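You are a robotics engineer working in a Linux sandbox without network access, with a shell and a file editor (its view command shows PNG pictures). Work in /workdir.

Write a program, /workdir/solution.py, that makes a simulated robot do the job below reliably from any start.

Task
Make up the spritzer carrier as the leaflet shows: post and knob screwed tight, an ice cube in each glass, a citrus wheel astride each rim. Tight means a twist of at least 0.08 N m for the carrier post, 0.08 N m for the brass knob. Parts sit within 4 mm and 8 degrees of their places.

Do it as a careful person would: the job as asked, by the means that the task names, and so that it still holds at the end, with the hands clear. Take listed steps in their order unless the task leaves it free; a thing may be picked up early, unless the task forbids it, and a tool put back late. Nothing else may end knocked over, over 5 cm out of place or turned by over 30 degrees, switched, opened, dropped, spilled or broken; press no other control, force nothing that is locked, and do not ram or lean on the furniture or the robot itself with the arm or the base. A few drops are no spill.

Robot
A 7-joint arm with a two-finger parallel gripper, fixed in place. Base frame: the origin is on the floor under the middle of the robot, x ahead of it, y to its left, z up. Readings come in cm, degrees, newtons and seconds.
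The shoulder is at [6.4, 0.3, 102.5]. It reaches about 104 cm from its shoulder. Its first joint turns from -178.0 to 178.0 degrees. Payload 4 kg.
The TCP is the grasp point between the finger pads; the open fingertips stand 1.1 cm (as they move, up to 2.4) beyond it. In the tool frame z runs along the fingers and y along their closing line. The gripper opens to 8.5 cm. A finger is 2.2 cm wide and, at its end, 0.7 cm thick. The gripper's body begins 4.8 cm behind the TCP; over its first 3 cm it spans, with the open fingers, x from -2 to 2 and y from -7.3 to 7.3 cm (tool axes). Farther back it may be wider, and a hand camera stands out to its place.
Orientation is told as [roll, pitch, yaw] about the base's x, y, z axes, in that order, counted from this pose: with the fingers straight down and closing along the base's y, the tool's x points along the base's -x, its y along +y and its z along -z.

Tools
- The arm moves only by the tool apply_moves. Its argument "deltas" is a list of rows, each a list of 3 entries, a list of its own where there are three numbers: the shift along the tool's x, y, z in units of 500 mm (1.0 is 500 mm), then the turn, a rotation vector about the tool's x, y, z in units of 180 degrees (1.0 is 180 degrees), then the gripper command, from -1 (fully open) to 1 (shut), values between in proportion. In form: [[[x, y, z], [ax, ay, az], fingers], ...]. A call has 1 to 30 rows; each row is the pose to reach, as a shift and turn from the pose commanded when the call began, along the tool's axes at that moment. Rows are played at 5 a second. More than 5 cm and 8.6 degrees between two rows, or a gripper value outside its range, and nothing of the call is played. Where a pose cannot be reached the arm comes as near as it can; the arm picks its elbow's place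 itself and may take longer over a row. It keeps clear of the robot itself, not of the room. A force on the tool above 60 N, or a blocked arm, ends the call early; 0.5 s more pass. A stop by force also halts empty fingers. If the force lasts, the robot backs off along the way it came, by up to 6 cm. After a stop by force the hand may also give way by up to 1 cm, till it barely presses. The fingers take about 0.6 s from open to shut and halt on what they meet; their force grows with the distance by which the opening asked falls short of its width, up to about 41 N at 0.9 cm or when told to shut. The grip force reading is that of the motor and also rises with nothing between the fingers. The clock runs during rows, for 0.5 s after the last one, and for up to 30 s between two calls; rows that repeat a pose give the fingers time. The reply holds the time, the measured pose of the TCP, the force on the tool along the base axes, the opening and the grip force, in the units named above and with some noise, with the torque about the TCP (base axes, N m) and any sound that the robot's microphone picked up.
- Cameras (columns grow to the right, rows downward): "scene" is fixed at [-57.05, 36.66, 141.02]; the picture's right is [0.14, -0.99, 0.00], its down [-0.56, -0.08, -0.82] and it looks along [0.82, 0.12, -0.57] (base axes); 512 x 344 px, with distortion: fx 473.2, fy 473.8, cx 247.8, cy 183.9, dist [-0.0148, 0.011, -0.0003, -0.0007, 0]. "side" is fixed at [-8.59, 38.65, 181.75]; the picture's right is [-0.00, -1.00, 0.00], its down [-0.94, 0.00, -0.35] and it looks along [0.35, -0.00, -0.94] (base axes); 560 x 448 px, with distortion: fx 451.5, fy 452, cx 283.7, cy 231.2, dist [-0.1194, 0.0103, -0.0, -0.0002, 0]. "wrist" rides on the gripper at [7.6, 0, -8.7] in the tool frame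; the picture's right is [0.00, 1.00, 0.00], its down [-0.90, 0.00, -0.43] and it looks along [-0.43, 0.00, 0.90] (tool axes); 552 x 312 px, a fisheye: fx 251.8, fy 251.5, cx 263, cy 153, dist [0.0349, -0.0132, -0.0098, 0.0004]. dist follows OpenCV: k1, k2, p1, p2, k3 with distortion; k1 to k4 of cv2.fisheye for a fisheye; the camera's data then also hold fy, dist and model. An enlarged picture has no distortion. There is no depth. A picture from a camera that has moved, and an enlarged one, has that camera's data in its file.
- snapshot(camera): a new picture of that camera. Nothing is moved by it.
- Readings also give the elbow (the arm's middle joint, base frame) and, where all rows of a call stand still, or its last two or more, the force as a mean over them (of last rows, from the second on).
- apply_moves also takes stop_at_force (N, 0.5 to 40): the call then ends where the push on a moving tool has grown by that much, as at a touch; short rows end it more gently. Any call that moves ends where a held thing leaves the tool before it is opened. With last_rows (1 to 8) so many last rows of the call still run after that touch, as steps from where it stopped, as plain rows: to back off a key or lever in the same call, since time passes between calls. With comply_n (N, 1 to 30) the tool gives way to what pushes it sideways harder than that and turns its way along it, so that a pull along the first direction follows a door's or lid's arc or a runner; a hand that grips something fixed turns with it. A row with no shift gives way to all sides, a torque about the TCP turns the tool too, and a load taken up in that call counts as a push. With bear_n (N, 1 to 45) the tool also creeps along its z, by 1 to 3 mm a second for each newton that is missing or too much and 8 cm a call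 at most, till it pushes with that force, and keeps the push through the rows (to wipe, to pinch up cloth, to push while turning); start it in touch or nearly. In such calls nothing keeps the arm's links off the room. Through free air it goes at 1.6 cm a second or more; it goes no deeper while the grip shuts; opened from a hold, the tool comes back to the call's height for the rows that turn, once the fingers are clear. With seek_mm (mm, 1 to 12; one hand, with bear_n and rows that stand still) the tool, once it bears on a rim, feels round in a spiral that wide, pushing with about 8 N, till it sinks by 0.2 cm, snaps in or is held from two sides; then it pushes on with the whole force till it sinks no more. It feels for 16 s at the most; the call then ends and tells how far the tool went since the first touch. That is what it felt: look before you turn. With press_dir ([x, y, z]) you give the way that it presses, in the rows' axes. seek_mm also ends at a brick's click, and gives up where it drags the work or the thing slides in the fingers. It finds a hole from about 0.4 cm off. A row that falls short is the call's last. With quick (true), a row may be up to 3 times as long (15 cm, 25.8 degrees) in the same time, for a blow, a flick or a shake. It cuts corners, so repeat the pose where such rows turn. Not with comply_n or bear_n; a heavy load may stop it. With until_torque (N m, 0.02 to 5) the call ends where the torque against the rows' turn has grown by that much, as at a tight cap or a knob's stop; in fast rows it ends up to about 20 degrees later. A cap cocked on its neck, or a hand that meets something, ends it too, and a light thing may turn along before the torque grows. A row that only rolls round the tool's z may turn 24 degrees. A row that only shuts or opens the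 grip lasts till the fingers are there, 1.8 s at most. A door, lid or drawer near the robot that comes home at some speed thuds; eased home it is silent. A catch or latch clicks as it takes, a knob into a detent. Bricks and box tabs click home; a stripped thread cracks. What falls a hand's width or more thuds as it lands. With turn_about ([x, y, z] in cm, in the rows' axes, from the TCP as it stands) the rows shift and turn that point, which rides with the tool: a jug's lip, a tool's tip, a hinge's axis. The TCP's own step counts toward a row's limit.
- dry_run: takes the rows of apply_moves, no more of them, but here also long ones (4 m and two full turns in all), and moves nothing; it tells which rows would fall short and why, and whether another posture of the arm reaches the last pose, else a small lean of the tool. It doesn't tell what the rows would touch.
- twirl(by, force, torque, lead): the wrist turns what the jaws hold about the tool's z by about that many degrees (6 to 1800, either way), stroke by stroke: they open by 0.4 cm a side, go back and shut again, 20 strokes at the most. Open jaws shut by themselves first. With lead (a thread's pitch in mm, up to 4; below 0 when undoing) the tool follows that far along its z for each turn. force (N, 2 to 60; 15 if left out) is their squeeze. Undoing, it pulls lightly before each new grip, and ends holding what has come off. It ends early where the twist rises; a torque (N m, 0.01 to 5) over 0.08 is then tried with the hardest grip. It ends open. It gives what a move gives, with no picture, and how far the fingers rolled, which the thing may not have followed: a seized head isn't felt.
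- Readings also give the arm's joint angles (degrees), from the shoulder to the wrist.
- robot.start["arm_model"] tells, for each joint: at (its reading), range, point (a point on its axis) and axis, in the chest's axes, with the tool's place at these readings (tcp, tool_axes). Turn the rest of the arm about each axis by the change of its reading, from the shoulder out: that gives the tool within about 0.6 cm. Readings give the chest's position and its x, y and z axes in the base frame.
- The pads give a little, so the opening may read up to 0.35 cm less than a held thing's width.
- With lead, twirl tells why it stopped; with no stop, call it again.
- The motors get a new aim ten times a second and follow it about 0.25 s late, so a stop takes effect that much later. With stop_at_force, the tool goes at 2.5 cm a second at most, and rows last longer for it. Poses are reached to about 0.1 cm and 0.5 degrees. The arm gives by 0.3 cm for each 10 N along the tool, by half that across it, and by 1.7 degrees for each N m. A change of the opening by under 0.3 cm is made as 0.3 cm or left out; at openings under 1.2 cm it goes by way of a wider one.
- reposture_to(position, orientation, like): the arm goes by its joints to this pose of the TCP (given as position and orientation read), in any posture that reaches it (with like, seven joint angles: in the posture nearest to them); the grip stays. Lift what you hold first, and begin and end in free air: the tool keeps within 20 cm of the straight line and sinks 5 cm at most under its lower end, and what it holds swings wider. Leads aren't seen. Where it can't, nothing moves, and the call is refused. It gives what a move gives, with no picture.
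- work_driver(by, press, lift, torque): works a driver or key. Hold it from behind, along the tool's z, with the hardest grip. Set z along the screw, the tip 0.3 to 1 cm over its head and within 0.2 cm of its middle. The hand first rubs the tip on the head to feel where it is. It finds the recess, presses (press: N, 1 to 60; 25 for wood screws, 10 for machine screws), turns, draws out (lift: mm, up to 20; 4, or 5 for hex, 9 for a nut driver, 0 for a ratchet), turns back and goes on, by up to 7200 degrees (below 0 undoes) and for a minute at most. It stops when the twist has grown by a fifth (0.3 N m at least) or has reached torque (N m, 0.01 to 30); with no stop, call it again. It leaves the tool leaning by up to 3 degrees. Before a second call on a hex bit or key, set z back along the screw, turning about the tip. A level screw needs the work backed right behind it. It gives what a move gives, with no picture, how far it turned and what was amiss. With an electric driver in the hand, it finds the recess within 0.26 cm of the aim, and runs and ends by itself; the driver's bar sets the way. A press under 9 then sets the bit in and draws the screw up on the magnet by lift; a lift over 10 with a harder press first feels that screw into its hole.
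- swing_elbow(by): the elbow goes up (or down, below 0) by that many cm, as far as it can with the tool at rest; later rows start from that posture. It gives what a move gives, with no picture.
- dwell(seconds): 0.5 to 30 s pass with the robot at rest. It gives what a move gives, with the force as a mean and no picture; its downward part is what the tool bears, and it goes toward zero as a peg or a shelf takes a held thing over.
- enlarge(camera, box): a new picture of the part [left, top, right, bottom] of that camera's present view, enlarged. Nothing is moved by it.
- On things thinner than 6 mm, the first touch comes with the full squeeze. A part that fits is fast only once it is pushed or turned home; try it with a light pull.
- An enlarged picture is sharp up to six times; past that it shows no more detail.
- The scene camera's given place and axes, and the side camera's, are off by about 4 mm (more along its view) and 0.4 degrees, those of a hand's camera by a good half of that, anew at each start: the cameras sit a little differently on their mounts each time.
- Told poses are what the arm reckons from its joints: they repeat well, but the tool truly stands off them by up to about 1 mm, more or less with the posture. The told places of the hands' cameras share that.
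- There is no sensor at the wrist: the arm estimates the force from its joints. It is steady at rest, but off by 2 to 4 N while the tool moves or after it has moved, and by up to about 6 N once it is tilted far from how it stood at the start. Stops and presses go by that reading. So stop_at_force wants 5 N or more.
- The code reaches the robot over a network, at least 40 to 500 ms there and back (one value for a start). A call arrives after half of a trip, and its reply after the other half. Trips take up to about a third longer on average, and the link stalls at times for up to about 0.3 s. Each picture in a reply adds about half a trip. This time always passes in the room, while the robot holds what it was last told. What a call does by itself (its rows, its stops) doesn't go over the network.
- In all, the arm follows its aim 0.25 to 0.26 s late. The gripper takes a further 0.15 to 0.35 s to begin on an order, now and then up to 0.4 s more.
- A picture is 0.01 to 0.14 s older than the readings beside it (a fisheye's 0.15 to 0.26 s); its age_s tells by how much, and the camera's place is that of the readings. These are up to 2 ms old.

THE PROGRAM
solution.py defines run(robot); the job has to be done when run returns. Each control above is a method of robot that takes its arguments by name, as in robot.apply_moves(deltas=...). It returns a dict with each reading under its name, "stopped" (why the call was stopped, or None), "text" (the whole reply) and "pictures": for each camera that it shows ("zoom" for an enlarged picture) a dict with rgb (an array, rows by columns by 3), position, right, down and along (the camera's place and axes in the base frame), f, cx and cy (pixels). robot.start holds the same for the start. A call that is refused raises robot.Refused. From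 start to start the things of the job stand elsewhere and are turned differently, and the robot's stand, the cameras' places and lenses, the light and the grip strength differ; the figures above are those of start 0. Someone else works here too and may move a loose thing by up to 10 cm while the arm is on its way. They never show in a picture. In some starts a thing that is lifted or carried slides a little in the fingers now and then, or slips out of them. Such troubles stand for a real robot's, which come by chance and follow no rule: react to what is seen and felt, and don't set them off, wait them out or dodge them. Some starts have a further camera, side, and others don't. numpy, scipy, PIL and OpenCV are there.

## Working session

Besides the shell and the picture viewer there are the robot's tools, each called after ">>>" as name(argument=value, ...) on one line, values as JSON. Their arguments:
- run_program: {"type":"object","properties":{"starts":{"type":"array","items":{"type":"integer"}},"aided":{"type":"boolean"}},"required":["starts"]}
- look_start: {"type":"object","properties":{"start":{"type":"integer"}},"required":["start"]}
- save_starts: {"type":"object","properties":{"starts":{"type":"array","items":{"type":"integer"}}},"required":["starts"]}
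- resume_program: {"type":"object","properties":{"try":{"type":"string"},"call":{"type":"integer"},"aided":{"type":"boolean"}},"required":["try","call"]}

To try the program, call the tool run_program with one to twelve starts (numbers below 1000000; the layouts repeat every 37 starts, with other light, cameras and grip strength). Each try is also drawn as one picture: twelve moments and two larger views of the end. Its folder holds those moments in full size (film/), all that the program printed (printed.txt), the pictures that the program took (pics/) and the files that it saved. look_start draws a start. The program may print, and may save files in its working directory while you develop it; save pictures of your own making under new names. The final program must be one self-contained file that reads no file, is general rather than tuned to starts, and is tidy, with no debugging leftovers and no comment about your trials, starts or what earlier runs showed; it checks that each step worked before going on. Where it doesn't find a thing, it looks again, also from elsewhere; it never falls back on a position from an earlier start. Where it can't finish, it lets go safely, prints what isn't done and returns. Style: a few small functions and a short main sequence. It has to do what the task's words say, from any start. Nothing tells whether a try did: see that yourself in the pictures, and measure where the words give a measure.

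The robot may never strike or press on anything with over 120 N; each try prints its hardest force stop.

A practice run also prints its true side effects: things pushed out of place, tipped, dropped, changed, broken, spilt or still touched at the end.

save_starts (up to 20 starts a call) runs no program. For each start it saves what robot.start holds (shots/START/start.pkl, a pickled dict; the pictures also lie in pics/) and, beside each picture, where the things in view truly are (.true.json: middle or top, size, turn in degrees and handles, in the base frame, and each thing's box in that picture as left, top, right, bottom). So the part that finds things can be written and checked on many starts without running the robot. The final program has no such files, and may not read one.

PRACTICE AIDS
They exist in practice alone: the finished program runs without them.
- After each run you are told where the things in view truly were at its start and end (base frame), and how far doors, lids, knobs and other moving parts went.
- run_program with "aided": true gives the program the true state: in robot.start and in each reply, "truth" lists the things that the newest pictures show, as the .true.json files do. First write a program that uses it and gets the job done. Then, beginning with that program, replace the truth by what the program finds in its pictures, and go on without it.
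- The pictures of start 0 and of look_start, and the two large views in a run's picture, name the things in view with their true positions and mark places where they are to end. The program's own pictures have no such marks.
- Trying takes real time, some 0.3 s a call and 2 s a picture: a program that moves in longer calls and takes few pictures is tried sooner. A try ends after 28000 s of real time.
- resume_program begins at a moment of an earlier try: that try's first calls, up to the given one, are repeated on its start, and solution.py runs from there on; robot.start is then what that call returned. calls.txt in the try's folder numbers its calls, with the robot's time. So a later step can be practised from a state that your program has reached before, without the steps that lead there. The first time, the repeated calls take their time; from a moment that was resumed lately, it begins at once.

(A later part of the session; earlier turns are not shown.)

```bash
cd /workdir && cat src/g_job.py
```

```text
# ---------------------------------------------------------------- the job

# A full squeeze would dent the ice, and inside a glass the fingers have little room to open.
ICE_GRIP, ICE_RELEASE = 2.45, 3.0
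# How far above its place a thing first meets it, how low it is brought, and below what height it is seated.
Entry = namedtuple("Entry", "meets lowest seated")
ENTRY = {"post": Entry(CARRIER_STUD, 0.1, 0.72), "knob": Entry(POST_STUD, 0.5, 1.3),
         "glass": Entry(DECK - POCKET_FLOOR, -0.2, 0.6), "cube": Entry(GLASS_HEIGHT - GLASS_FLOOR, 5.25, 6.1),
         "wheel": Entry(3.1, 0.05, 0.6)}
PATIENCE = 6


class Job:
    def __init__(self, robot):
        self.arm = Arm(robot)
        self.scene = Scene(self.arm)
        self.held, self.grasp, self.in_hand = None, None, None
        self.ice_tilt = 13.0

    # -- choosing

    def goal(self, place):
        """The pose in which the thing is let go."""
        return raised(self.scene.target(place), ENTRY["cube"].lowest * (place.kind == "cube"))

    def space_for(self, thing, place):
        """The obstacles to a thing's move: all but the thing, what it rests on and the glass that takes it."""
        support = thing.look is LOOKS[thing.kind] and SUPPORTS.get(thing.kind)
        goal = self.goal(place)[:2, 3]
        return self.scene.space(lambda other: other is thing or other.kind == support or (
            thing.kind in SUPPORTS and other.kind == "glass" and norm(other.pose[:2, 3] - goal) < 4))

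    def plan(self, thing, source, place):
        return plan_move(self.space_for(thing, place), thing.kind, source, self.goal(place), self.scene.area)

    def choose(self, place):
        """The loose thing that is easiest to bring to the place, and the plan for it."""
        things = [thing for thing in self.scene.loose if (thing.kind, thing.flavour) == (place.kind, place.flavour)]
        if not things:
            raise Trouble(f"no {place.name} was found")
        best = None, NO_PLAN
        for thing in sorted(things, key=lambda thing: abs(norm(thing.middle - self.arm.shoulder) - 55)):
            best = min(best, (thing, self.plan(thing, thing.pose, place)), key=lambda item: item[1].cost)
            if best[1].cost < 0.5:
                break
        return best if best[0] else self.make_room(things[0], place)

    def make_room(self, wanted, place):
        """A plan that shifts a thing which is hard to get at, or else one of its neighbours."""
        def suits(spot):
            if thing is wanted:
                return self.plan(wanted, spot, place).grasp
            return norm(spot[:3, 3] - wanted.middle) > 20

        for thing in sorted(self.scene.loose, key=lambda thing: norm(thing.middle - wanted.middle)):
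            if norm(thing.middle - wanted.middle) < 18 and any(thing.look is look for look in ON_TABLE[thing.kind]):
                space = self.scene.space(lambda other: other is thing)
                plan = plan_shift(space, thing.kind, thing.pose, self.scene.area, thing.look.rest, suits)
                if plan.grasp:
                    return thing, plan
        raise Trouble(f"the {place.name} is out of reach")

    # -- taking

    def close_on(self, thing, plan):
        arm, grasp = self.arm, plan.grasp
        thing.pose, arm.gap = plan.source, OPEN
        arm.travel(thing.pose @ grasp.tool @ shift(z=-STAND_OFF), self.scene.space())
        self.scene.sight(thing)
        arm.gap = grasp.loose
        arm.move(thing.pose @ grasp.tool @ shift(z=-STAND_OFF + 1.5))
        if arm.feel(thing.pose @ grasp.tool) > 0.4:
            raise Trouble(f"something is in the way of the {thing.kind}")
        self.held, self.grasp, self.in_hand = thing, grasp, inv(arm.at) @ thing.pose
        self.in_hand[1, 3] = 0
        try:
            arm.grip(ICE_GRIP if thing.kind == "cube" else 0)
            self.check_grip()
        except Trouble:
            self.let_go()
            raise
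        self.scene.loose = [other for other in self.scene.loose if other is not thing]
        arm.load = apply(self.in_hand, SKINS[thing.kind])

    def take(self, thing, plan):
        if not plan.grasp:
            raise Trouble(f"the {thing.kind} is out of reach")
        self.close_on(thing, plan)
        self.arm.follow([self.arm.lifted(self.arm.aim, h) for h in np.arange(0.5, 5, 0.75)])
        self.check_grip()

    def holding(self):
        return self.held and self.arm.reply["finger_gap"] > 0.4 and self.arm.reply["grasp_force"] > 1.0

    def check_grip(self):
        if not (self.holding() and -0.45 < self.arm.reply["finger_gap"] - self.grasp.width < 0.3):
            raise Trouble(f"the {self.held.kind} is not in the fingers")

    def measure_held(self, view):
        """See how the thing lies in the fingers now, as it may have slid down or tilted."""
        arm, kind = self.arm, self.held.kind
        pinch = apply(arm.at, [0, 0, finger_tip(self.grasp.width) - self.grasp.bite])
        pivot = shift(*pinch) @ turn("z", bearing(arm.at[:, 1]) - 90)
        spread = {"post": (0.12, 0.03, 0.5, 0.2, 1, 0.2), "glass": (0.1, 0.03, 0.5, 0.2, 1.5, 0.2)
                  }.get(kind, (0.06, 0.03, 0.4, 0.2, 0.5, 0.2))
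        pose, share = None, 0.0
        for sunk in (0, 0.6, 1.2, 1.8):
            found = fit(OUTLINES[kind], [view], raised(arm.at @ self.in_hand, -sunk), spread, 0.6, pivot)
            if found[1] > share + 0.1:
                pose, share = found
        if share < LIKELY:
            raise Trouble(f"the {kind} has slid in the fingers")
        self.in_hand = inv(arm.at) @ pose
        arm.load = apply(self.in_hand, SKINS[kind])

    # -- putting down

    def tool_for(self, pose):
        return pose @ inv(self.in_hand)

    def held_parts(self):
        return [apply(self.arm.at @ self.in_hand, part) for part in SHAPES[self.held.kind]]

    def let_go(self, gap=None):
        self.arm.grip(gap or self.grasp.loose)
        self.held, self.arm.load = None, None

    def withdraw(self):
        self.arm.play([self.arm.lifted(self.arm.aim, h) for h in (0.5, 1.5, 3, 5, 7, 9, 9)])

    def set_aside(self, pose):
        """Put the held thing down, by feel alone if its lie in the fingers cannot be seen."""
        arm, thing = self.arm, self.held
        arm.travel(arm.lifted(self.tool_for(pose), 4), self.scene.space())
        with suppress(Trouble):
            self.measure_held(self.look_at_held())
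        arm.feel(self.tool_for(raised(pose, -0.15)), 0.3)
        self.let_go()
        thing.pose = pose
        self.scene.loose.append(thing)
        self.withdraw()

    def look_at_held(self):
        return self.scene.look(np.vstack(self.held_parts()))

    def line_up(self, place, spin):
        """Bring the held thing just over its place, by what the camera sees of both."""
        arm, scene, kind = self.arm, self.scene, place.kind

        def over(height):
            return self.tool_for(raised(scene.target(place) @ spin, ENTRY[kind].meets + height))

        arm.travel(over(3.5), scene.space())
        self.check_grip()
        scene.track_carrier([arm.picture(scene.carrier.points)], self.held_parts(), slack=0.5)
        if kind in STUDS:
            view = scene.look(np.vstack(self.held_parts() + [apply(scene.carrier.pose, STUDS[kind])]))
            self.measure_held(view)
            stud = Outline([STUDS[kind]], "yellow", 0.6)
            pose, share = fit([stud], [view], scene.carrier.pose, (0.1, 0.1, 0, 0, 0, 0), 0.3)
            if share > LIKELY:
                scene.carrier.pose = pose
        else:
            self.measure_held(self.look_at_held())
        arm.move(over(0.6), 1.0)

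    def lower(self, place, spin):
        """Lower the held thing till it rests, feeling for the way in if need be; tells whether it is seated."""
        target, entry = self.scene.target(place) @ spin, ENTRY[place.kind]

        def seated():
            return (self.arm.at @ self.in_hand)[2, 3] - target[2, 3] < entry.seated

        self.arm.feel(self.tool_for(raised(target, entry.lowest)), 0.2)
        if place.kind in ("post", "glass") and not seated():
            self.arm.seek()
        return seated()

    def put(self, place, spin):
        """Put the held thing into its place; the knob is turned a little, till its thread has taken."""
        arm, kind = self.arm, place.kind
        if kind == "knob":
            spin = inv(self.scene.target(place)) @ self.wound_up(self.scene.target(place))
        for _ in range(3):
            self.line_up(place, spin)
            if self.lower(place, spin):
                break
        else:
            raise Trouble(f"the {kind} does not go into its place")
        if kind == "knob":
            arm.play([arm.aim @ turn("z", angle) for angle in (90, 180)], bear_n=5)
        self.let_go({"post": FROM_ABOVE["post"].loose, "cube": ICE_RELEASE}.get(kind))
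        place.filled = True
        self.withdraw()

    # -- screwing

    def wound_up(self, pose):
        """The pose turned so that the wrist, holding the thing from above, has room for a long stroke."""
        return shift(*pose[:3, 3]) @ turn("z", bearing(pose[:3, 3] - self.arm.shoulder) + 80)

    def screw(self, place):
        arm, grasp = self.arm, FROM_ABOVE[place.kind]
        tool = self.wound_up(raised(self.scene.target(place), ENTRY[place.kind].meets / 3)) @ grasp.tool
        arm.gap = grasp.loose
        arm.travel(raised(tool, 6), self.scene.space())
        if arm.feel(tool) > 0.4:
            raise Trouble(f"the {place.kind} does not stand on its stud")
        for _ in range(6):
            place.done = arm.twirl()
            if place.done:
                return self.withdraw()
            arm.follow(arm.between(arm.aim, self.wound_up(arm.at) @ hand(0)))
            arm.raise_elbow()
        raise Trouble(f"the {place.kind} does not get tight")

    # -- correcting

    def handle_glass(self, place, motions):
        """Grip this cube's glass so that the first possible of the motions can follow; returns that motion."""
        glass = Thing("glass", self.scene.target(self.scene.seat(place)), LOOKS["glass"])
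        space = self.scene.space(lambda other: norm(other.pose[:2, 3] - glass.pose[:2, 3]) < 4)
        for motion in motions:
            if (plan := plan_handling(space, glass.pose, motion)).grasp:
                self.close_on(glass, plan)
                return motion
        raise Trouble("the glass is out of reach")

    def turn_ice(self, place):
        """Turn the glass in its pocket, as far as there is room, till the cube is square with the carrier."""
        target = self.scene.target(place)

        def turning(angle, tool):
            return [target @ turn("z", share * angle) @ inv(target) @ tool for share in (0.5, 1)]

        twist = -difference(target, place.seen)[5]
        motion = self.handle_glass(place, [partial(turning, twist / parts) for parts in (1, 2, 3)])
        self.arm.follow(motion(self.arm.aim))
        self.let_go()
        self.withdraw()

    def shake_ice(self, place):
        """Lift the glass, tilt it almost till the cube slides, and jerk that to the middle, some 2 mm at a time."""
        scene, seat = self.scene, self.scene.seat(place)
        slide = (scene.target(place) - place.seen)[:3, 3]

        def shaking(direction, tool):
            lifts = [self.arm.lifted(tool, height) for height in (0.5, 1.5, 3, 4, 4.25, 4.25, 4.25)]
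            hinge = shift(*lifts[-1][:3, 3]) @ turn("z", direction)
            steps = [(share, 0) for share in (0.35, 0.65, 0.85, 0.95, 1, 1)]
            steps += [(1, 0.7), (1, 0), (1, 0)] * int(np.clip(round(norm(slide) / 0.2), 1, 4))
            steps += [(share, 0) for share in (0.8, 0.4, 0)]
            return lifts + [hinge @ shift(jerk) @ turn("y", share * self.ice_tilt) @ inv(hinge) @ lifts[-1]
                            for share, jerk in steps]

        motion = self.handle_glass(place, [partial(shaking, bearing(slide) + aside) for aside in (0, 30, -30)])
        spin = inv(scene.target(seat)) @ self.held.pose
        self.arm.follow(motion(self.arm.aim))
        self.put(seat, turn("z", bearing(spin[:, 0])))
        self.check(place)
        left = (scene.target(place) - place.seen)[:3, 3] @ slide / (slide @ slide)
        self.ice_tilt += 0.8 * np.clip(left, -1, 1)

    def reseat(self, place):
        thing, place.filled = Thing(place.kind, place.seen, LOOKS[place.kind]), False
        thing.flavour = place.flavour
        self.carry(thing, self.plan(thing, thing.pose, place), place)

    def correct(self, place):
        """Put right a thing that does not sit true; ice may bounce as it lands in its glass."""
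        place.corrections += 1
        off = difference(self.scene.target(place), place.seen)
        if place.kind != "cube":
            self.reseat(place)
        elif norm(off[:3]) < TRUE_ENOUGH:
            self.turn_ice(place)
        else:
            self.shake_ice(place)

    # -- one step

    def carry(self, thing, plan, place):
        """Take the thing to its place, or to the spot on the way there that the plan names."""
        goal = self.goal(place)
        self.take(thing, plan)
        spin = inv(goal) @ plan.target
        if norm(spin[:3, 3]) < 0.01:
            self.put(place, spin)
        else:
            self.set_aside(plan.target)
            thing.look = min(ON_TABLE[thing.kind], key=lambda look: abs(look.rest[2, 2] - thing.pose[2, 2]))

    def bring(self, place):
        for _ in range(6):
            self.carry(*self.choose(place), place)
            if place.filled:
                return
        raise Trouble(f"the {place.name} could not be brought within reach")

    def check(self, place):
        self.scene.inspect([place])
        if not place.filled:
            raise Trouble(f"the {place.name} is not in its place")

    def fill(self, place):
        self.scene.begun.add(place.kind)
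        for _ in range(8):
            if not place.filled:
                self.bring(place)
            elif place.kind in STUDS:
                self.screw(place)
            else:
                self.correct(place)
            self.check(place)
            if place.done:
                return
        raise Trouble(f"the {place.name} does not sit true")

    def next_place(self):
        """The leaflet's order; within a step the far side of the carrier comes first."""
        def rank(place):
            return list(ENTRY).index(place.kind), -norm(self.scene.target(place)[:3, 3] - self.arm.shoulder)

        return min(self.scene.undone(), key=rank)

    def recover(self):
        """Get clear after a trouble. What is still held goes back to where it came from, or else straight down."""
        arm, troubles = self.arm, (Trouble, self.arm.robot.Refused)
        with suppress(*troubles):
            self.withdraw()
        with suppress(*troubles):
            if self.holding():
                self.set_aside(self.held.pose)
        with suppress(*troubles):
            if self.holding():
                arm.feel(raised(arm.aim, TABLE - lowest(arm.aim, arm.gap, arm.load)))
                self.let_go()
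                self.withdraw()
        with suppress(*troubles):
            self.held, arm.load = None, None
            arm.grip(OPEN)

    def stand_clear(self):
        with suppress(Trouble, self.arm.robot.Refused):
            self.arm.play(self.arm.column(self.arm.aim, max(SURVEY_HEIGHT - self.arm.aim[2, 3], 0)))


def run(robot):
    job, setbacks = Job(robot), Counter()
    scene = job.scene
    while scene.undone() and setbacks[len(scene.undone())] < PATIENCE:
        try:
            scene.survey()
            while scene.undone():
                job.fill(job.next_place())
            scene.inspect(scene.places)
        except (Trouble, robot.Refused) as trouble:
            print(f"Looking again: {trouble}.")
            job.recover()
        setbacks[len(scene.undone())] += 1
    job.stand_clear()
    undone = ", ".join(place.name for place in scene.undone())
    print(f"Not done: {undone}." if undone else "The carrier is made up.")
```

```bash
cd /workdir && cat src/e_arm.py && cat tmp/dev.py && cat tmp/sub.py
```

```text
# ---------------------------------------------------------------- the arm

OPEN, DOWNWARD = 8.5, np.diag([-1.0, 1.0, -1.0])
WIDE_VIEW = (0.21, 0.0, 0.74, 0.8)
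FELL_SHORT = "the arm fell short"


class Arm(Kinematics):
    """Moves the tool and takes pictures. The load is the skin of what it holds, in the tool frame."""

    def __init__(self, robot):
        super().__init__(robot.start)
        self.robot, self.gap, self.load = robot, OPEN, None
        self.note(robot.start)
        self.lens = robot.start["pictures"]["wrist"]
        self.camera = inv(self.at) @ camera_pose(self.lens)

    def note(self, reply, aim=None):
        """Keep the measured pose, and the commanded one that the next rows count from."""
        self.reply, self.at = reply, shift(*reply["position"])
        self.at[:3, :3] = Rotation.from_euler("xyz", reply["orientation"], degrees=True).as_matrix() @ DOWNWARD
        reached = aim is not None and not reply.get("stopped") and near(aim, self.at, 0.3, 1.0)
        self.aim = aim @ nudge(0.3 * difference(aim, self.at)) if reached else self.at

    def play(self, poses, stride=4.5, **options):
        """Run through the poses in rows of at most the stride; returns why the motion was stopped, or None."""
        poses = [row for a, b in zip([self.aim] + poses, poses) for row in straight(a, b, stride)]
        for first in range(0, len(poses), 30):
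            part = poses[first:first + 30]
            steps = [difference(self.aim, pose) for pose in part]
            fingers = float(np.clip(1 - 2 * self.gap / OPEN, -1, 1))
            rows = [[(step[:3] / 50).tolist(), (step[3:] / 180).tolist(), fingers] for step in steps]
            self.note(self.robot.apply_moves(deltas=rows, **options), part[-1])
            if "left the tool" in (self.reply["stopped"] or ""):
                raise Trouble("the thing has slipped from the fingers")
            if self.reply["stopped"] or not near(self.at, part[-1], 2.0, 5.0):
                return self.reply["stopped"] or FELL_SHORT

    def follow(self, poses, stride=4.5):
        """Move through free air and make sure of arriving."""
        stopped = self.play(poses + poses[-1:], stride)
        if stopped or not near(self.at, poses[-1], 0.35, 1.5):
            raise Trouble(stopped or FELL_SHORT)

    def move(self, goal, stride=3.0):
        self.follow([goal], stride)

    def feel(self, goal, stride=0.5):
        """Move toward the goal till something is touched; returns how far short of it the tool stands."""
        for _ in range(3):
            before = self.at
            if not self.play([goal], stride, stop_at_force=6) or near(before, self.at, 0.3, 5):
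                break
        return norm(self.at[:3, 3] - goal[:3, 3])

    def seek(self):
        """Press down and feel round for a hole."""
        self.play([self.aim] * 3, bear_n=8, seek_mm=6, press_dir=(-self.aim[2, :3]).tolist())

    def reposture(self, goal):
        """Go to the goal by the joints, ending in the elbow-up posture."""
        if self.at[2, 3] < TABLE + 21:
            raise Trouble("the hand is too low to swing round")
        angles = Rotation.from_matrix(goal[:3, :3] @ DOWNWARD).as_euler("xyz", degrees=True)
        self.note(self.robot.reposture_to(position=goal[:3, 3].tolist(), orientation=angles.tolist(),
                                          like=self.joints(goal).tolist()), goal)

    def raise_elbow(self):
        """Undo the elbow's drift to the side, with the tool at rest."""
        if abs(self.reply["joint angles"][2]) > 40:
            self.note(self.robot.swing_elbow(by=30), self.aim)

    def cross(self, goal, space):
        """Go up and over the things till above the goal; returns the poses that lead down to it."""
        for _ in range(3):
            over, down = space.route(self.aim, goal, self.gap, self.load)
            stopped = self.play(over + over[-1:])
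            if stopped not in (None, FELL_SHORT):
                break
            self.raise_elbow()
            if not stopped:
                return down
        raise Trouble(stopped)

    def travel(self, goal, space):
        if near(self.aim, goal, 3, 8):
            self.move(goal, 1.0)
        elif down := self.cross(goal, space):
            self.follow(down)

    def twirl(self):
        """Screw the thing between the fingers on by two turns; tells whether it has become tight."""
        self.note(self.robot.twirl(by=720, force=30, torque=0.2, lead=1.25))
        self.gap = self.reply["finger_gap"]
        return "rose to the torque" in (self.reply["stopped"] or "")

    def grip(self, gap):
        self.gap = gap
        self.play([self.aim] * 5)

    def picture(self, points=None):
        """An enlarged picture round the points, or a wide one of all that the fingers leave in view."""
        size = np.array(self.lens["rgb"].shape[1::-1])
        low, high = size * WIDE_VIEW[:2], size * WIDE_VIEW[2:]
        if points is not None:
            rays = apply(inv(self.at @ self.camera), points)
            aside = norm(rays[:, :2], axis=1, keepdims=True) + 1e-9
            pixels = self.lens["f"] * np.arctan2(aside, rays[:, 2:]) * rays[:, :2] / aside
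            middle = (pixels.min(axis=0) + pixels.max(axis=0)) / 2 + [self.lens["cx"], self.lens["cy"]]
            half = np.clip(np.ptp(pixels, axis=0).max() / 2 + 10, 40, size[1] / 2 - 6)
            middle = np.clip(middle, half, size - half)
            low, high = middle - half, middle + half
        picture = self.robot.enlarge(camera="wrist", box=[int(v) for v in (*low, *high)])["pictures"]["zoom"]
        return dict(picture, fingers=[apply(self.at, part) for part in finger_shape(self.reply["finger_gap"])])
# development wrapper: logs calls, fits and truth; appended after the program
import sys,pickle,time,traceback
np.set_printoptions(precision=2,suppress=True,linewidth=200,sign=' ')
T0=time.time(); _run=run; REC=[]; DEPTH=[0]; LAST={}
def P(*a): print(' '*DEPTH[0]+' '.join(str(x) for x in a))
def fmt(p): return '(%.2f %.2f %.2f|%.1f t%.1f)'%(*p[:3,3],bearing(p[:,0]) if abs(p[2,2])>.7 else bearing(p[:,2]),angle_between(p[:3,2],UP))
KNOWN=('time','position','orientation','wrist_force','mean force','torque','finger_gap','grasp_force','joint angles','elbow','chest position','chest axes',"joints allow a turn about the tool's z of")
class Proxy:
    def __init__(s,r): s._r=r; s.start=r.start; s.Refused=r.Refused; s.n=0
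    def __getattr__(s,name):
        f=getattr(s._r,name)
        def call(**kw):
            r=f(**kw); s.n+=1
            if name=='enlarge':
                LAST['truth']=r.get('truth'); P('#%d pic%d'%(s.n,len(REC)),kw['box'])
                z=dict(r['pictures']['zoom']); z['rgb']=cv2.imencode('.png',z['rgb'])[1]
                REC.append(dict(z,tool=JOB.arm.at,gap=JOB.arm.reply['finger_gap'],truth=r.get('truth'),where=[f.name for f in traceback.extract_stack()[:-1] if f.name not in('w','call')][-6:],
                    held=JOB.held and (JOB.held.kind,JOB.in_hand.copy(),tuple(JOB.grasp)),carrier=JOB.scene.carrier and JOB.scene.carrier.pose.copy(),mount=JOB.scene.mount,cast=JOB.scene.cast,filled=[p.filled for p in JOB.scene.places]))
            else:
                extra=[l[:110] for l in r['text'].split('\n') if l.split(':')[0] not in KNOWN and l.strip()]
                P('#%d'%s.n,name[:7],len(kw.get('deltas',[])) or '',{k:v for k,v in kw.items() if k not in('deltas','position','orientation','like')} or '','t',r.get('time'),'r%d'%(time.time()-T0),r.get('position'),'F',r.get('wrist_force'),'gap',r.get('finger_gap'),r.get('grasp_force'),'q'+','.join('%d'%q for q in r.get('joint angles',[])),extra or '')
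            return r
        return call
def logged(owner,name,before=None,after=None):
    f=getattr(owner,name) if owner else globals()[name]
    def w(*a,**k):
        if before: P(name,before(*a,**k))
        DEPTH[0]+=bool(before)
        try: r=f(*a,**k)
        except Trouble as e:
            if not getattr(e,'told',0): P('TROUBLE in',name,e); e.told=1
            raise
        finally: DEPTH[0]-=bool(before)
        if after and (t:=after(r,*a,**k)): P('->',name,t)
        return r
    setattr(owner,name,w) if owner else globals().__setitem__(name,w)
def true_of(kind,xyz):
    ts=[t for t in LAST.get('truth') or [] if kind in t['name'].split()[-1]]
    if not ts: return ''
    t=min(ts,key=lambda t:norm(np.array(t['centre'])-xyz)); return 'TRUE %s y%s t%s z%s'%(t['centre'],t['yaw'],t['tilt'],t['foot_top_z'])
_search=search
def search(*a,**k):
    LAST['quiet']=1
    try: r=_search(*a,**k)
    finally: LAST['quiet']=0
    P('search',[k for k,l in OUTLINES.items() if l is a[0].outlines],a[0].height,' '.join('%.0f,%.0f:%.2f'%(*p[:2,3],q) for p,q in r[:8])); return r
logged(None,'fit',after=lambda r,o,v,p,*a,**k: None if LAST.get('quiet') or 1 else '%s q%.2f moved %s'%(fmt(r[0]),r[1],np.r_[r[0][:3,3]-p[:3,3],difference(p,r[0])[3:]]))
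logged(Scene,'survey',lambda s:'',lambda r,s:'mount %s carrier %s '%(difference(np.eye(4),s.mount),fmt(s.carrier.pose))+' '.join((t.flavour or t.kind)+fmt(t.pose) for t in s.loose+[s.leaflet]))
logged(Scene,'find_strays',lambda s,k,p:k)
logged(Scene,'adopt',after=lambda r,s,t,v:s.area is not None and '%s %s %s %s'%(t.flavour or t.kind,t.middle,fmt(t.pose),true_of(t.kind,t.middle)))
logged(Scene,'sight',after=lambda r,s,t,*a:qs()[-5:]+'%s %s'%(t.middle,true_of(t.kind,t.middle)))
logged(Scene,'track_carrier',after=lambda r,s,*a,**k:qs()+fmt(s.carrier.pose)+true_of('carrier',s.carrier.middle))
logged(Scene,'judge',after=lambda r,s,p,v:'%s %s %s %s off %s %s'%(p.name,p.filled,p.done,qs(),difference(s.target(p),p.seen),true_of(p.kind,Thing(p.kind,s.target(p)).middle)))
OFF={}
logged(Scene,'judge',after=lambda r,s,p,v:OFF.__setitem__((p.kind,p.pocket),difference(s.target(p),p.seen)))
logged(Job,'fill',lambda s,p:'==== %s %s'%(p.name,fmt(s.scene.target(p))))
logged(Job,'close_on',lambda s,t,p:'%s %s cost %.1f %s'%(t.kind,fmt(t.pose),p.cost,tuple(p.grasp or ())))
_fit=fit
def fit(*a,**k):
    r=_fit(*a,**k); LAST['q']=(LAST.get('q',[])+['%.2f'%r[1]])[-4:]; return r
def qs():
    q=LAST.pop('q',[]); return 'q'+','.join(q)+' '
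logged(Job,'measure_held',after=lambda r,s,*a:qs()+'%s vs plan %s %s'%(Thing(s.held.kind,s.arm.at@s.in_hand).middle,difference(np.eye(4),s.in_hand@s.grasp.tool),true_of(s.held.kind,s.arm.at[:3,3])))
logged(Job,'lower',after=lambda r,s,p,sp:'%.2f'%((s.arm.at@s.in_hand)[2,3]-s.scene.target(p)[2,3]))
logged(Arm,'seek',lambda s:'')
for n in ('put','set_aside','screw','line_up','recover','make_room','turn_ice','shake_ice','reseat'):
    if hasattr(Job,n): logged(Job,n,lambda *a,**k:'')
_init=Job.__init__
def _i(s,r):
    global JOB; JOB=s; _init(s,r)
Job.__init__=_i
def run(robot):
    out=sys.stdout; sys.stdout=open('log.txt','w',buffering=1); t=time.time(); msg=''
    try: _run(Proxy(robot))
    except Exception: traceback.print_exc(file=sys.stdout); msg=traceback.format_exc().strip().split('\n')[-1]
    pickle.dump(REC,open('rec.pkl','wb')); print('real',time.time()-t); sys.stdout=out
    tr=[];cur=''
    for l in open('log.txt'):
        if '====' in l: cur=l.split('====')[1].split('(')[0].strip()
        if l.strip() in('turn_ice','shake_ice','reseat','seek','make_room'): tr.append(l.strip())
        if 'TROUBLE' in l: tr.append(cur+':'+l.strip()[11:60])
    print(sum(p.done for p in JOB.scene.places),'done',int(time.time()-t),'s',msg,tr,' '.join('%s %.2f/%.0f'%(k[0][0],norm(o[:2]),wrap(o[5],90)) for k,o in sorted(OFF.items()) if k[0] in('cube','wheel')))
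def sub(f,a,b):
    f='/workdir/'+f; s=open(f).read(); assert s.count(a)==1,(f,a,s.count(a)); open(f,'w').write(s.replace(a,b))
def between(f,a,b,new):
    f='/workdir/'+f; s=open(f).read(); i=s.index(a); j=s.index(b,i) if b else len(s); open(f,'w').write(s[:i]+new+s[j:])
```

```bash
cd /workdir && cat src/d_plan.py
```

```text
# ---------------------------------------------------------------- reach and clearance

class Kinematics:
    """The arm in its elbow-up posture."""
    LOW = np.array([-100, 0, -1, 16, -150, 18, -162])
    HIGH = np.array([110, 120, 1, 140, 150, 113, 162])

    def __init__(self, start):
        points = np.array(start["arm_model"]["point"])
        self.shoulder = np.array(start["chest position"]) + [points[0, 0], points[0, 1], points[1, 2]]
        self.upper, self.fore = norm(points[3] - points[1]), norm(points[5] - points[3])
        self.hand = norm(start["arm_model"]["tcp"] - points[5])

    def wrist(self, pose):
        return pose[:3, 3] - self.hand * pose[:3, 2] - self.shoulder

    def joints(self, pose):
        wrist = self.wrist(pose)
        span = np.clip(norm(wrist), 15, self.upper + self.fore - 1e-3)
        q1, q2 = bearing(wrist), angle_between(wrist, UP) - corner(self.upper, span, self.fore)
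        q4 = 180 - corner(self.upper, self.fore, span)
        m = (turn("z", q1) @ turn("y", q2 + q4)).T[:3, :3] @ pose[:3, :3]
        return np.array([q1, q2, 0, q4, -bearing(m[:, 2]), angle_between(m[:, 2], UP), -bearing([m[2, 0], -m[2, 1]])])

    def forearm(self, q):
        return (shift(*self.shoulder) @ turn("z", q[0]) @ turn("y", q[1]) @ shift(z=self.upper)
                @ turn("y", q[3]) @ shift(z=self.fore))

    def pose(self, q):
        return self.forearm(q) @ turn("z", -q[4]) @ turn("y", q[5]) @ turn("z", 180 - q[6]) @ shift(z=self.hand)

    def strain(self, pose):
        """Zero for an easy posture, more near a joint's limit, infinite beyond it."""
        q = self.joints(pose)
        room = np.delete(np.minimum(q - self.LOW, self.HIGH - q), 2)
        return np.inf if room.min() < 0 else (np.maximum(1 - room / [10, 12, 8, 20, 8, 25], 0) ** 2).sum()

    def lifted(self, pose, height):
        """The pose raised, and drawn in toward the robot as far as the arm's length demands."""
        pose = raised(pose, height)
        wrist = self.wrist(pose)
        reach = np.sqrt(max((self.upper + self.fore - 1.0) ** 2 - wrist[2] ** 2, 0))
        return shift(*(min(reach - norm(wrist[:2]), 0) * heading(bearing(wrist)))) @ pose

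    def column(self, pose, height):
        """The pose and those above it, a row apart; the hand leans away where a joint is at its end."""
        above = [self.lifted(pose, h) for h in np.linspace(0, height, max(int(height / 2.5 + 1.9), 1))[1:]]
        low, high = np.minimum(self.LOW, self.joints(pose)), np.maximum(self.HIGH, self.joints(pose))
        return [pose] + [self.pose(np.clip(self.joints(p), low, high)) for p in above]

    def between(self, start, goal):
        """Poses from start to goal along a straight line in the joints, each a row apart."""
        a, b = self.joints(start), self.joints(goal)
        fine = [self.pose(a + (b - a) * t) for t in np.linspace(0, 1, 9)]
        steps = abs(np.array([difference(p, q) for p, q in zip(fine, fine[1:])]))
        count = int(8 * max(norm(steps[:, :3], axis=1).max() / 4, norm(steps[:, 3:], axis=1).max() / 7)) + 1
        return [self.pose(a + (b - a) * k / count) for k in range(1, count)] + [goal]


@cache
def hand_boxes(gap):
    """The hand's half at y > 0 as boxes (x, y and z ranges) in the tool frame."""
    y, z = gap / 2, finger_tip(gap)
    link = np.linspace((y + 3.1, z - 4.6), (6.1 + 0.08 * gap, -5.8 - 0.28 * gap), 4)
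    return np.array([[(-1.1, 1.1), (y, y + 0.7), (z - 3.8, z)],
                     [(-0.8, 0.8), (y, y + 1.3), (z - 3.8, z - 0.7)],
                     [(-2.0, 2.0), (y, y + 2.0), (-8.3, z - 3.7)],
                     *([(-1.4, 1.4), (y, out), (low - 1.4, low)] for out, low in link),
                     [(-2.0, 2.0), (-4.0, 4.0), (-10.0, -6.0)],
                     [(-5.6, -3.3), (-1.8, 1.8), (-12.0, -8.2)],
                     [(3.5, 9.8), (-1.6, 1.6), (-12.3, -8.3)],
                     [(3.5, 7.7), (-4.6, 4.6), (-17.5, -13.5)]])


def box_distance(points, boxes):
    beyond = abs(points[:, None] - boxes.mean(axis=2)) - np.ptp(boxes, axis=2) / 2
    return (norm(np.maximum(beyond, 0), axis=2) + np.minimum(beyond.max(axis=2), 0)).min(initial=np.inf)


def rod_distance(points, radius, low, high):
    beyond = np.c_[np.hypot(points[:, 0], points[:, 1]) - radius, np.maximum(low - points[:, 2], points[:, 2] - high)]
    return (norm(np.maximum(beyond, 0), axis=1) + np.minimum(beyond.max(axis=1), 0)).min(initial=np.inf)


def skin(parts, spacing):
    """Points spread over the surface of a shape."""
    points = []
    for part in parts:
        for triangle in part[ConvexHull(part).simplices]:
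            n = int(norm(triangle - np.roll(triangle, 1, axis=0), axis=1).max() / spacing) + 1
            points.append(np.array([(i, j, n - i - j) for i in range(n + 1) for j in range(n + 1 - i)]) / n @ triangle)
    points = np.vstack(points)
    return points[np.unique(np.round(points / spacing), axis=0, return_index=True)[1]]


SKINS = {kind: skin(parts, {"leaflet": 2.0, "carrier": 1.2, "dish": 1.2}.get(kind, 0.7))
         for kind, parts in SHAPES.items()}


class Space:
    """What stands on the table, as the arm has to keep clear of it."""

    def __init__(self, kinematics, things):
        self.arm = kinematics
        self.points = np.vstack([apply(thing.pose, SKINS[thing.kind]) for thing in things])
        self.tree = KDTree(self.points)

    def clearance(self, pose, gap, load=None):
        """The least distance of hand, forearm and load (points in the tool frame) from the things."""
        points = apply(inv(pose), self.points)
        tall = self.points[self.points[:, 2] > TABLE + 12]
        least = min(rod_distance(points, 3.75, -14, -8.3), rod_distance(points, 4.7, -self.arm.hand - 5, -14),
                    rod_distance(apply(inv(self.arm.forearm(self.arm.joints(pose))), tall), 6.5, -self.arm.fore, 5))
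        points = points[norm(points - [0, 0, -4], axis=1) < 21]
        if load is not None:
            least = min(least, self.tree.query(apply(pose, load), distance_upper_bound=4)[0].min() - 0.5)
        points[:, 1] = abs(points[:, 1])
        return min(least, box_distance(points, hand_boxes(gap)))

    def cost(self, poses, gap, load=None):
        """How ill the hand fits at these poses, of which the first is the lowest; infinite where it doesn't."""
        strain = max(self.arm.strain(pose) for pose in poses)
        if strain == np.inf or lowest(poses[0], gap) < TABLE + 0.15:
            return np.inf
        least = min(self.clearance(pose, gap, load if k > 1 else None) for k, pose in enumerate(poses))
        return np.inf if least < 0.25 else strain + 2 * max(1 / least - 0.4, 0)

    def route(self, start, goal, gap, load=None):
        """The poses that lead up and over the things, and those that lead down again. A load is carried low."""
        routes = []
        for level in (10.5, 13, 16.5) * (load is not None) + (21.5, 26, 31):
            up, down = (self.arm.column(pose, TABLE + level - lowest(pose, gap, load)) for pose in (start, goal))
            over = self.arm.between(up[-1], down[-1])
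            room = min(min(self.clearance(pose, gap, load), lowest(pose, gap, load) - TABLE - 7) for pose in over)
            routes.append((room, up[1:] + over, down[-2::-1]))
            if room > 2.5:
                break
        room, over, down = max(routes, key=lambda route: route[0])
        if room < 0.8:
            raise Trouble("no clear way for the arm")
        return over, down


def lowest(pose, gap, load=None):
    corners = np.vstack([box(*ranges) for ranges in hand_boxes(gap)])
    points = [corners, corners * [1, -1, 1], rings((4.7, -14), (4.7, -36), n=12)] + ([] if load is None else [load])
    return apply(pose, np.vstack(points))[:, 2].min()


# ---------------------------------------------------------------- grasps

class Grasp(namedtuple("Grasp", "height bite width loose lean cost final twist roll", defaults=(0, 0, True, 0, 0))):
    """A way to hold a thing: where on its axis, how far the finger tips reach past that, its width there,
    the opening that frees it, the fingers' lean against its axis, their twist about it and their own roll.
    Only a final grasp puts a thing into its place; the others set it up or bring it within reach."""

    @property
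    def tool(self):
        """The tool's pose in the thing's frame."""
        axes = hand(self.twist, self.lean) @ turn("z", self.roll)
        return shift(z=self.height) @ axes @ shift(z=self.bite - finger_tip(self.width))


def leaning(height, bite, width, loose, leans, **more):
    return [Grasp(height, bite, width, loose, lean, min(abs(lean) / 12, 3), **more) for lean in leans]


def across_flat_wheel(lean):
    """The fingers span the wheel, with their lower corners just off the table and a little past the hub."""
    sin, cos = abs(np.sin(np.radians(lean))), np.cos(np.radians(lean))
    bite = (0.2 - 1.1 * cos) / sin
    return Grasp(bite * cos - 0.8 * sin, bite, 4.76, 5.8, lean, 3, False, 90)


FROM_ABOVE = {"post": Grasp(11.0, 1.7, 2.54, 4.6), "knob": Grasp(2.2, 1.2, 3.74, 5.6)}
GRASPS = {
    "post": [Grasp(height, bite, width, width + 1.1, lean * sign, cost, final=sign < 0)
             for height, bite, width, cost, leans in ((6.5, 0.5, 1.76, 0, (50, 60, 42, 70, 80, 90)),
                                                      (10.8, 0.5, 2.54, 1, (50, 70, 90)), (4.2, 0.5, 1.76, 1, (70, 90)),
                                                      (6.5, 0.25, 1.76, 2, (90,)))
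             for lean in leans for sign in (1, -1)] + [FROM_ABOVE["post"]],
    "knob": [FROM_ABOVE["knob"]] + leaning(2.2, 0.7, 3.74, 4.8, (10, 20, 30, 40, 55, 70, -40, -55, -70), final=False),
    "glass": leaning(6.7, 1.7, 5.8, 7.6, (0, 5, 10, 20, 30, 40))
             + leaning(5.8, 1.0, 5.8, 7.0, (55, 70, 88, -55, -70, -88), final=False),
    "cube": leaning(2.35, 0.45, 2.8, 4.2, (0, 5, -5, 10, -10, 16)),
    "wheel": leaning(1.6, 0.6, 0.8, 2.6, (0, 5, 10, -8, 16, -16, 22))
             + leaning(1.2, 0.5, 0.8, 2.6, (55, -55), final=False)
             + [across_flat_wheel(lean) for lean in (50, -50, 62, -62, 74, -74)]
             + [Grasp(0, 0.2, 4.76, 5.8, lean, 5, False, 90, roll) for lean in (90, -90) for roll in range(0, 360, 20)],
}
SYMMETRY = {"carrier": 90, "post": 10, "knob": 15, "glass": 15, "cube": 90, "wheel": 180}
STAND_OFF, DETOUR_COST, GOOD_ENOUGH = 9.0, 1.0, 4.0
Plan = namedtuple("Plan", "cost grasp source target")
NO_PLAN = Plan(np.inf, None, None, None)


def cheaper(*plans):
    return min(plans, key=lambda plan: plan.cost)


def best_spin(space, kind, pose, grasp, picking=False):
    """Of the thing's turns about its axis that make no difference, the one that suits the grasp best."""
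    load = apply(inv(grasp.tool), SKINS[kind])
    best = np.inf, None
    for spin in range(0, 360, SYMMETRY[kind]):
        spun = pose @ turn("z", spin)
        tool = spun @ grasp.tool
        slant = (angle_between(tool[:3, 2], -UP) / 45) ** 2 + 3 * abs(tool[2, 1])
        if slant + space.arm.strain(tool) < best[0]:
            poses = [tool] + [space.arm.lifted(tool, h) for h in (3, 7, 12, 18)]
            cost = space.cost(poses, grasp.loose, load)
            if picking and slant + cost < best[0]:
                cost = max(cost, space.cost([tool @ shift(z=-d) for d in (2, 5, STAND_OFF)], grasp.loose))
            best = min(best, (slant + cost, spun), key=lambda item: item[0])
    return best


def free_spots(space, kind, area, rest, yaws):
    """Resting poses inside the area's outline that leave room round the thing, handiest first."""
    grid = level_grid(area.mean(axis=0), 50, 0.0, 2.0).reshape(-1, 3)
    grid = grid[outside(area, grid) < -3]
    plan_view, spots = KDTree(space.points[:, :2]), []
    for point in grid:
        outward = point - space.arm.shoulder
        for yaw in yaws:
            pose = shift(*point[:2], TABLE) @ turn("z", bearing(-outward) + yaw) @ rest
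            room = plan_view.query(apply(pose, SKINS[kind][::5])[:, :2])[0].min()
            if room > 1.5:
                spots.append((min(room, 7) - abs(norm(outward[:2]) - 56) / 5 - abs(wrap(yaw)) / 120, pose))
    chosen = []
    for _, pose in sorted(spots, key=lambda spot: -spot[0]):
        if not any(norm(pose[:3, 3] - other[:3, 3]) < 5 and near(pose, other, 5, 25) for other in chosen):
            chosen.append(pose)
            yield pose


def rank_grasps(space, kind, pose, grasps, picking=False):
    """The grasps that fit a thing at this pose, as (cost, grasp, its pose for that grasp), cheapest first."""
    ranked = [(cost + grasp.cost, grasp, spun) for grasp in grasps
              for cost, spun in [best_spin(space, kind, pose, grasp, picking)] if cost < np.inf]
    return sorted(ranked, key=lambda item: item[0])


def plan_leg(space, kind, picks, target):
    """The cheapest of the ranked picks that also puts the thing down at the target."""
    best = NO_PLAN
    for cost, grasp, source in picks:
        if cost < best.cost:
            more, spun = best_spin(space, kind, target, grasp)
            best = cheaper(best, Plan(cost + more, grasp, source, spun))
    return best


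def plan_move(space, kind, source, target, area):
    """The next leg of a thing's way to the target: straight there, or to a spot where it is taken anew."""
    picks = rank_grasps(space, kind, source, GRASPS[kind], picking=True)
    best = plan_leg(space, kind, [pick for pick in picks if pick[1].final], target)
    if not picks or best.cost < (np.inf if kind in ("cube", "wheel") else GOOD_ENOUGH):
        return best
    places = rank_grasps(space, kind, target, [grasp for grasp in GRASPS[kind] if grasp.final])[:5]
    yaws = (0, 35, -35, 70, -70) if kind in ("post", "wheel") else (0,)
    for spot in islice(free_spots(space, kind, area, ON_TABLE[kind][0].rest, yaws), 40 if places else 0):
        rest = DETOUR_COST + min(cost + best_spin(space, kind, spot, grasp, True)[0] for cost, grasp, _ in places)
        if rest + picks[0][0] < best.cost:
            first = plan_leg(space, kind, picks[:5], spot)
            best = cheaper(best, first._replace(cost=first.cost + rest))
        if best.cost < DETOUR_COST + places[0][0] + picks[0][0] + 2:
            break
    return best


def plan_shift(space, kind, source, area, rest, suits):
    """A plan that lays a thing down, resting as it does now, at a free spot that suits."""
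    picks = rank_grasps(space, kind, source, GRASPS[kind], picking=True)[:5]
    yaws = range(0, 360, 45) if rest[2, 2] < 0.9 else (0,)
    for spot in islice(free_spots(space, kind, area, rest, yaws), 24 if picks else 0):
        plan = plan_leg(space, kind, picks, spot)
        if plan.grasp and suits(spot):
            return plan
    return NO_PLAN


def plan_handling(space, glass, motion):
    """The cheapest grasp on a standing glass that leaves room for a motion, which maps the tool's pose to a path."""
    best = NO_PLAN
    for grasp, spin in product(GRASPS["glass"][:4], range(0, 360, 5)):
        spun = glass @ turn("z", spin)
        tool = spun @ grasp.tool
        if grasp.cost + space.cost([tool], grasp.loose) < best.cost:
            path = [tool, *motion(tool)]
            path += [space.arm.lifted(pose, height) for pose in (tool, path[-1]) for height in (3, 8)]
            best = cheaper(best, Plan(grasp.cost + space.cost(path, grasp.loose), grasp, spun, spun))
    return best
```

```bash
cd /workdir && cat src/a_geom.py src/b_shapes.py; ls runs | tail -8; ls runs/056* | head -40; cat tmp/lg.sh; cat tmp/chk.py
```

```text
"""Makes up the spritzer carrier: post, knob, four glasses, four ice cubes, four citrus wheels.

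Lengths are in cm and angles in degrees. A pose is a 4 x 4 matrix in the base frame.
"""
from collections import Counter, namedtuple
from contextlib import suppress
from functools import cache, partial
from itertools import islice, product

import cv2
import numpy as np
from scipy import ndimage
from scipy.spatial import ConvexHull, KDTree
from scipy.spatial.transform import Rotation

TABLE = 74.0
UP = np.array([0.0, 0.0, 1.0])
inv, norm = np.linalg.inv, np.linalg.norm


class Trouble(Exception):
    """A step did not work as planned."""


# ---------------------------------------------------------------- geometry

def wrap(angle, period=360.0):
    return (angle + period / 2) % period - period / 2


def heading(angle):
    return np.array([np.cos(np.radians(angle)), np.sin(np.radians(angle)), 0.0])


def bearing(vector):
    return np.degrees(np.arctan2(vector[1], vector[0]))


def angle_between(a, b):
    return np.degrees(np.arccos(np.clip(a @ b / norm(a) / norm(b), -1, 1)))


def corner(a, b, opposite):
    """A triangle's angle between its sides a and b."""
    return np.degrees(np.arccos((a * a + b * b - opposite ** 2) / (2 * a * b)))


def shift(x=0.0, y=0.0, z=0.0):
    pose = np.eye(4)
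    pose[:3, 3] = x, y, z
    return pose


def turn(axis, angle):
    i, j = {"x": (1, 2), "y": (2, 0), "z": (0, 1)}[axis]
    c, s = np.cos(np.radians(angle)), np.sin(np.radians(angle))
    pose = np.eye(4)
    pose[i, i], pose[i, j], pose[j, i], pose[j, j] = c, -s, s, c
    return pose


def nudge(six):
    """The pose made of a shift and a rotation vector."""
    pose = shift(*six[:3])
    pose[:3, :3] = cv2.Rodrigues(np.radians(np.asarray(six[3:], float)))[0]
    return pose


def difference(a, b):
    """Shift and rotation vector that lead from pose a to pose b, in a's axes."""
    step = inv(a) @ b
    return np.r_[step[:3, 3], Rotation.from_matrix(step[:3, :3]).as_rotvec(degrees=True)]


def near(a, b, distance, angle):
    six = difference(a, b)
    return norm(six[:3]) <= distance and norm(six[3:]) <= angle


def straight(a, b, stride):
    """The poses that lead from a to b in steps of at most the stride and 7.5 degrees."""
    six = difference(a, b)
    count = int(max(norm(six[:3]) / stride, norm(six[3:]) / 7.5)) + 1
    return [a @ nudge(six * k / count) for k in range(1, count + 1)]


def apply(pose, points):
    return np.asarray(points) @ pose[:3, :3].T + pose[:3, 3]


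def outside(region, points):
    """How far the points lie outside the region's convex outline, seen from above."""
    sides = ConvexHull(region[:, :2]).equations
    return (points[..., :2] @ sides[:, :2].T + sides[:, 2]).max(axis=-1)


def raised(pose, height):
    return shift(z=height) @ pose


def hand(side, lean=0.0):
    """Tool axes with the camera toward the bearing side and the fingers leaning that way."""
    return turn("z", side) @ turn("x", 180) @ turn("y", lean)


# ---------------------------------------------------------------- shapes
# A shape is a list of convex parts, each given by its corner points. A thing's own frame
# has its origin in the middle of its foot (a wheel's in its hub) and z pointing to its top.

def box(xs, ys, zs):
    return np.array(list(product(xs, ys, zs)), float)


def rings(*profile, at=(0.0, 0.0), n=40):
    """Points on circles, given as (radius, height), round an upright axis."""
    a = np.linspace(0, 2 * np.pi, n, endpoint=False)
    return np.vstack([np.c_[at[0] + r * np.cos(a), at[1] + r * np.sin(a), np.full(n, z)] for r, z in profile])


def rounded_cube(half, radius):
    ball = np.array([p for p in product((-1, 0, 1), repeat=3) if any(p)], float)
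    ball *= radius / norm(ball, axis=1)[:, None]
    inner = (radius - half, half - radius)
    corners = (box(inner, inner, inner)[:, None] + ball).reshape(-1, 3)
    return corners[ConvexHull(corners).vertices]


DECK, POCKET_FLOOR, CARRIER_STUD = 2.8, 1.2, 1.2
POST_HEIGHT, POST_STUD = 12.5, 1.0
GLASS_HEIGHT, GLASS_FLOOR, RIM_RADIUS, WHEEL_SLOT = 8.5, 0.9, 2.73, 0.7
POCKETS = 5.39 * np.array([(1, 1), (-1, 1), (-1, -1), (1, -1)])

SHAPES = {
    "carrier": [box((-9.8, 9.8), (-9.8, 9.8), (0, DECK))],
    "post": [rings((1.48, 0), (1.48, 1.42), (0.88, 2.05)), rings((0.88, 2.05), (0.88, 8.55)),
             rings((0.88, 8.55), (1.27, 9.15), (1.27, POST_HEIGHT)),
             rings((0.36, POST_HEIGHT), (0.36, POST_HEIGHT + POST_STUD))],
    "knob": [rings((1.87, 1.55), (1.87, 2.8), (1.3, 3.05), (0.3, 3.3)), rings((1.18, 0), (1.18, 1.55))],
    "glass": [rings((2.9, 0), (2.9, GLASS_HEIGHT))],
    "cube": [rounded_cube(1.37, 0.2) + 1.4 * UP],
    "wheel": [apply(turn("x", 90), rings((2.38, -0.39), (2.38, 0.39)))],
    "rack": [box((-3, 3), (-3.2, 3.2), (-2.9, -2.4)), box((-0.15, 0.15), (-3.2, 3.2), (-2.4, 0.7))],
    "dish": [box((-4, 4), (-4, 4), (-0.5, 0.7))],
    "leaflet": [np.vstack([box((-21, 21), (0, 0.5), (0,)), box((-21, 21), (14.3, 14.8), (26.5,))]),
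                box((-21, 21), (0, 19.3), (0, 0.3))],
}


def finger_tip(gap):
    """How far the finger tips stand beyond the tool point at this opening."""
    return np.sqrt(32.5 - (gap / 2 - 0.6) ** 2) - 3.28


def finger_shape(gap):
    y, z = gap / 2, finger_tip(gap)
    one = [box((-1.1, 1.1), (y, y + 0.7), (z - 3.8, z)),
           box((-0.8, 0.8), (y + 0.7, y + 1.3), (z - 3.8, z - 0.7)),
           np.vstack([box((-1.4, 1.4), (y, y + 3.1), (z - 4.3,)), box((-1.4, 1.4), (y, y + 1.4), (z - 3.6,)),
                      box((-2, 2), (1.0, 6.9), (-7.3,))])]
    return one + [part * [1, -1, 1] for part in one] + [box((-2, 2), (-3.5, 3.5), (-8.3, -4.8))]
056_start112
056_start130
056_start131
056_start132
056_start134
056_start136
057_start130
058_start130
runs/056_start112:
calls.txt
film
film.png
log.txt
pics
printed.txt
rec.pkl
solution.py

runs/056_start130:
calls.txt
film
film.png
log.txt
pics
printed.txt
rec.pkl
solution.py

runs/056_start131:
calls.txt
film
film.png
log.txt
pics
printed.txt
rec.pkl
solution.py

runs/056_start132:
calls.txt
film
film.png
log.txt
pics
printed.txt
rec.pkl
solution.py

#!/bin/sh
# brief log: lg.sh run [pattern]
awk '/^ *#/ && !/stopped|heard|swing|twirl|repost/ {next} /^ *search/ {next} /^ *(put|line_up) *$/ {next} {print}' /workdir/runs/$1/log.txt | sed 's/; the commanded pose.*//; s/the force on the tool changed by as much as was asked/touch/; s/{[^}]*}//; s/  */ /g' | cut -c1-${2:-175}
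# chk.py: paste "truly, at the end" text on stdin; prints worst offsets against the leaflet's places
import sys,re,numpy as np
for line in sys.stdin:
    T=[(n.strip(),np.array([float(x) for x in p.split(',')]),float(a)) for n,p,a in re.findall(r'([a-z ]+) middle \[([^\]]+)\], turned (\S+) deg',line)]
    if not T: continue
    c,ya=[(p,a) for n,p,a in T if n.endswith('spritzer carrier')][0]
    r=np.radians(ya); M=np.array([[np.cos(r),np.sin(r)],[-np.sin(r),np.cos(r)]]); out=[]
    for n,p,a in T:
        l=M@(p-c)[:2]; s=np.sign(l)
        if 'cube' in n: out.append('c%.2f/%.0f'%(np.linalg.norm(l-5.39*s),(a-ya+45)%90-45))
        if 'wheel' in n: out.append('%s%d%d %.2f/%.0f z%.1f'%(n[:2],*(s>0),np.linalg.norm(l-(5.39+2.73/2**.5)*s),(a-ya-np.degrees(np.arctan2(s[1],s[0]))+90)%180-90,p[2]))
    print(' '.join(out))
```

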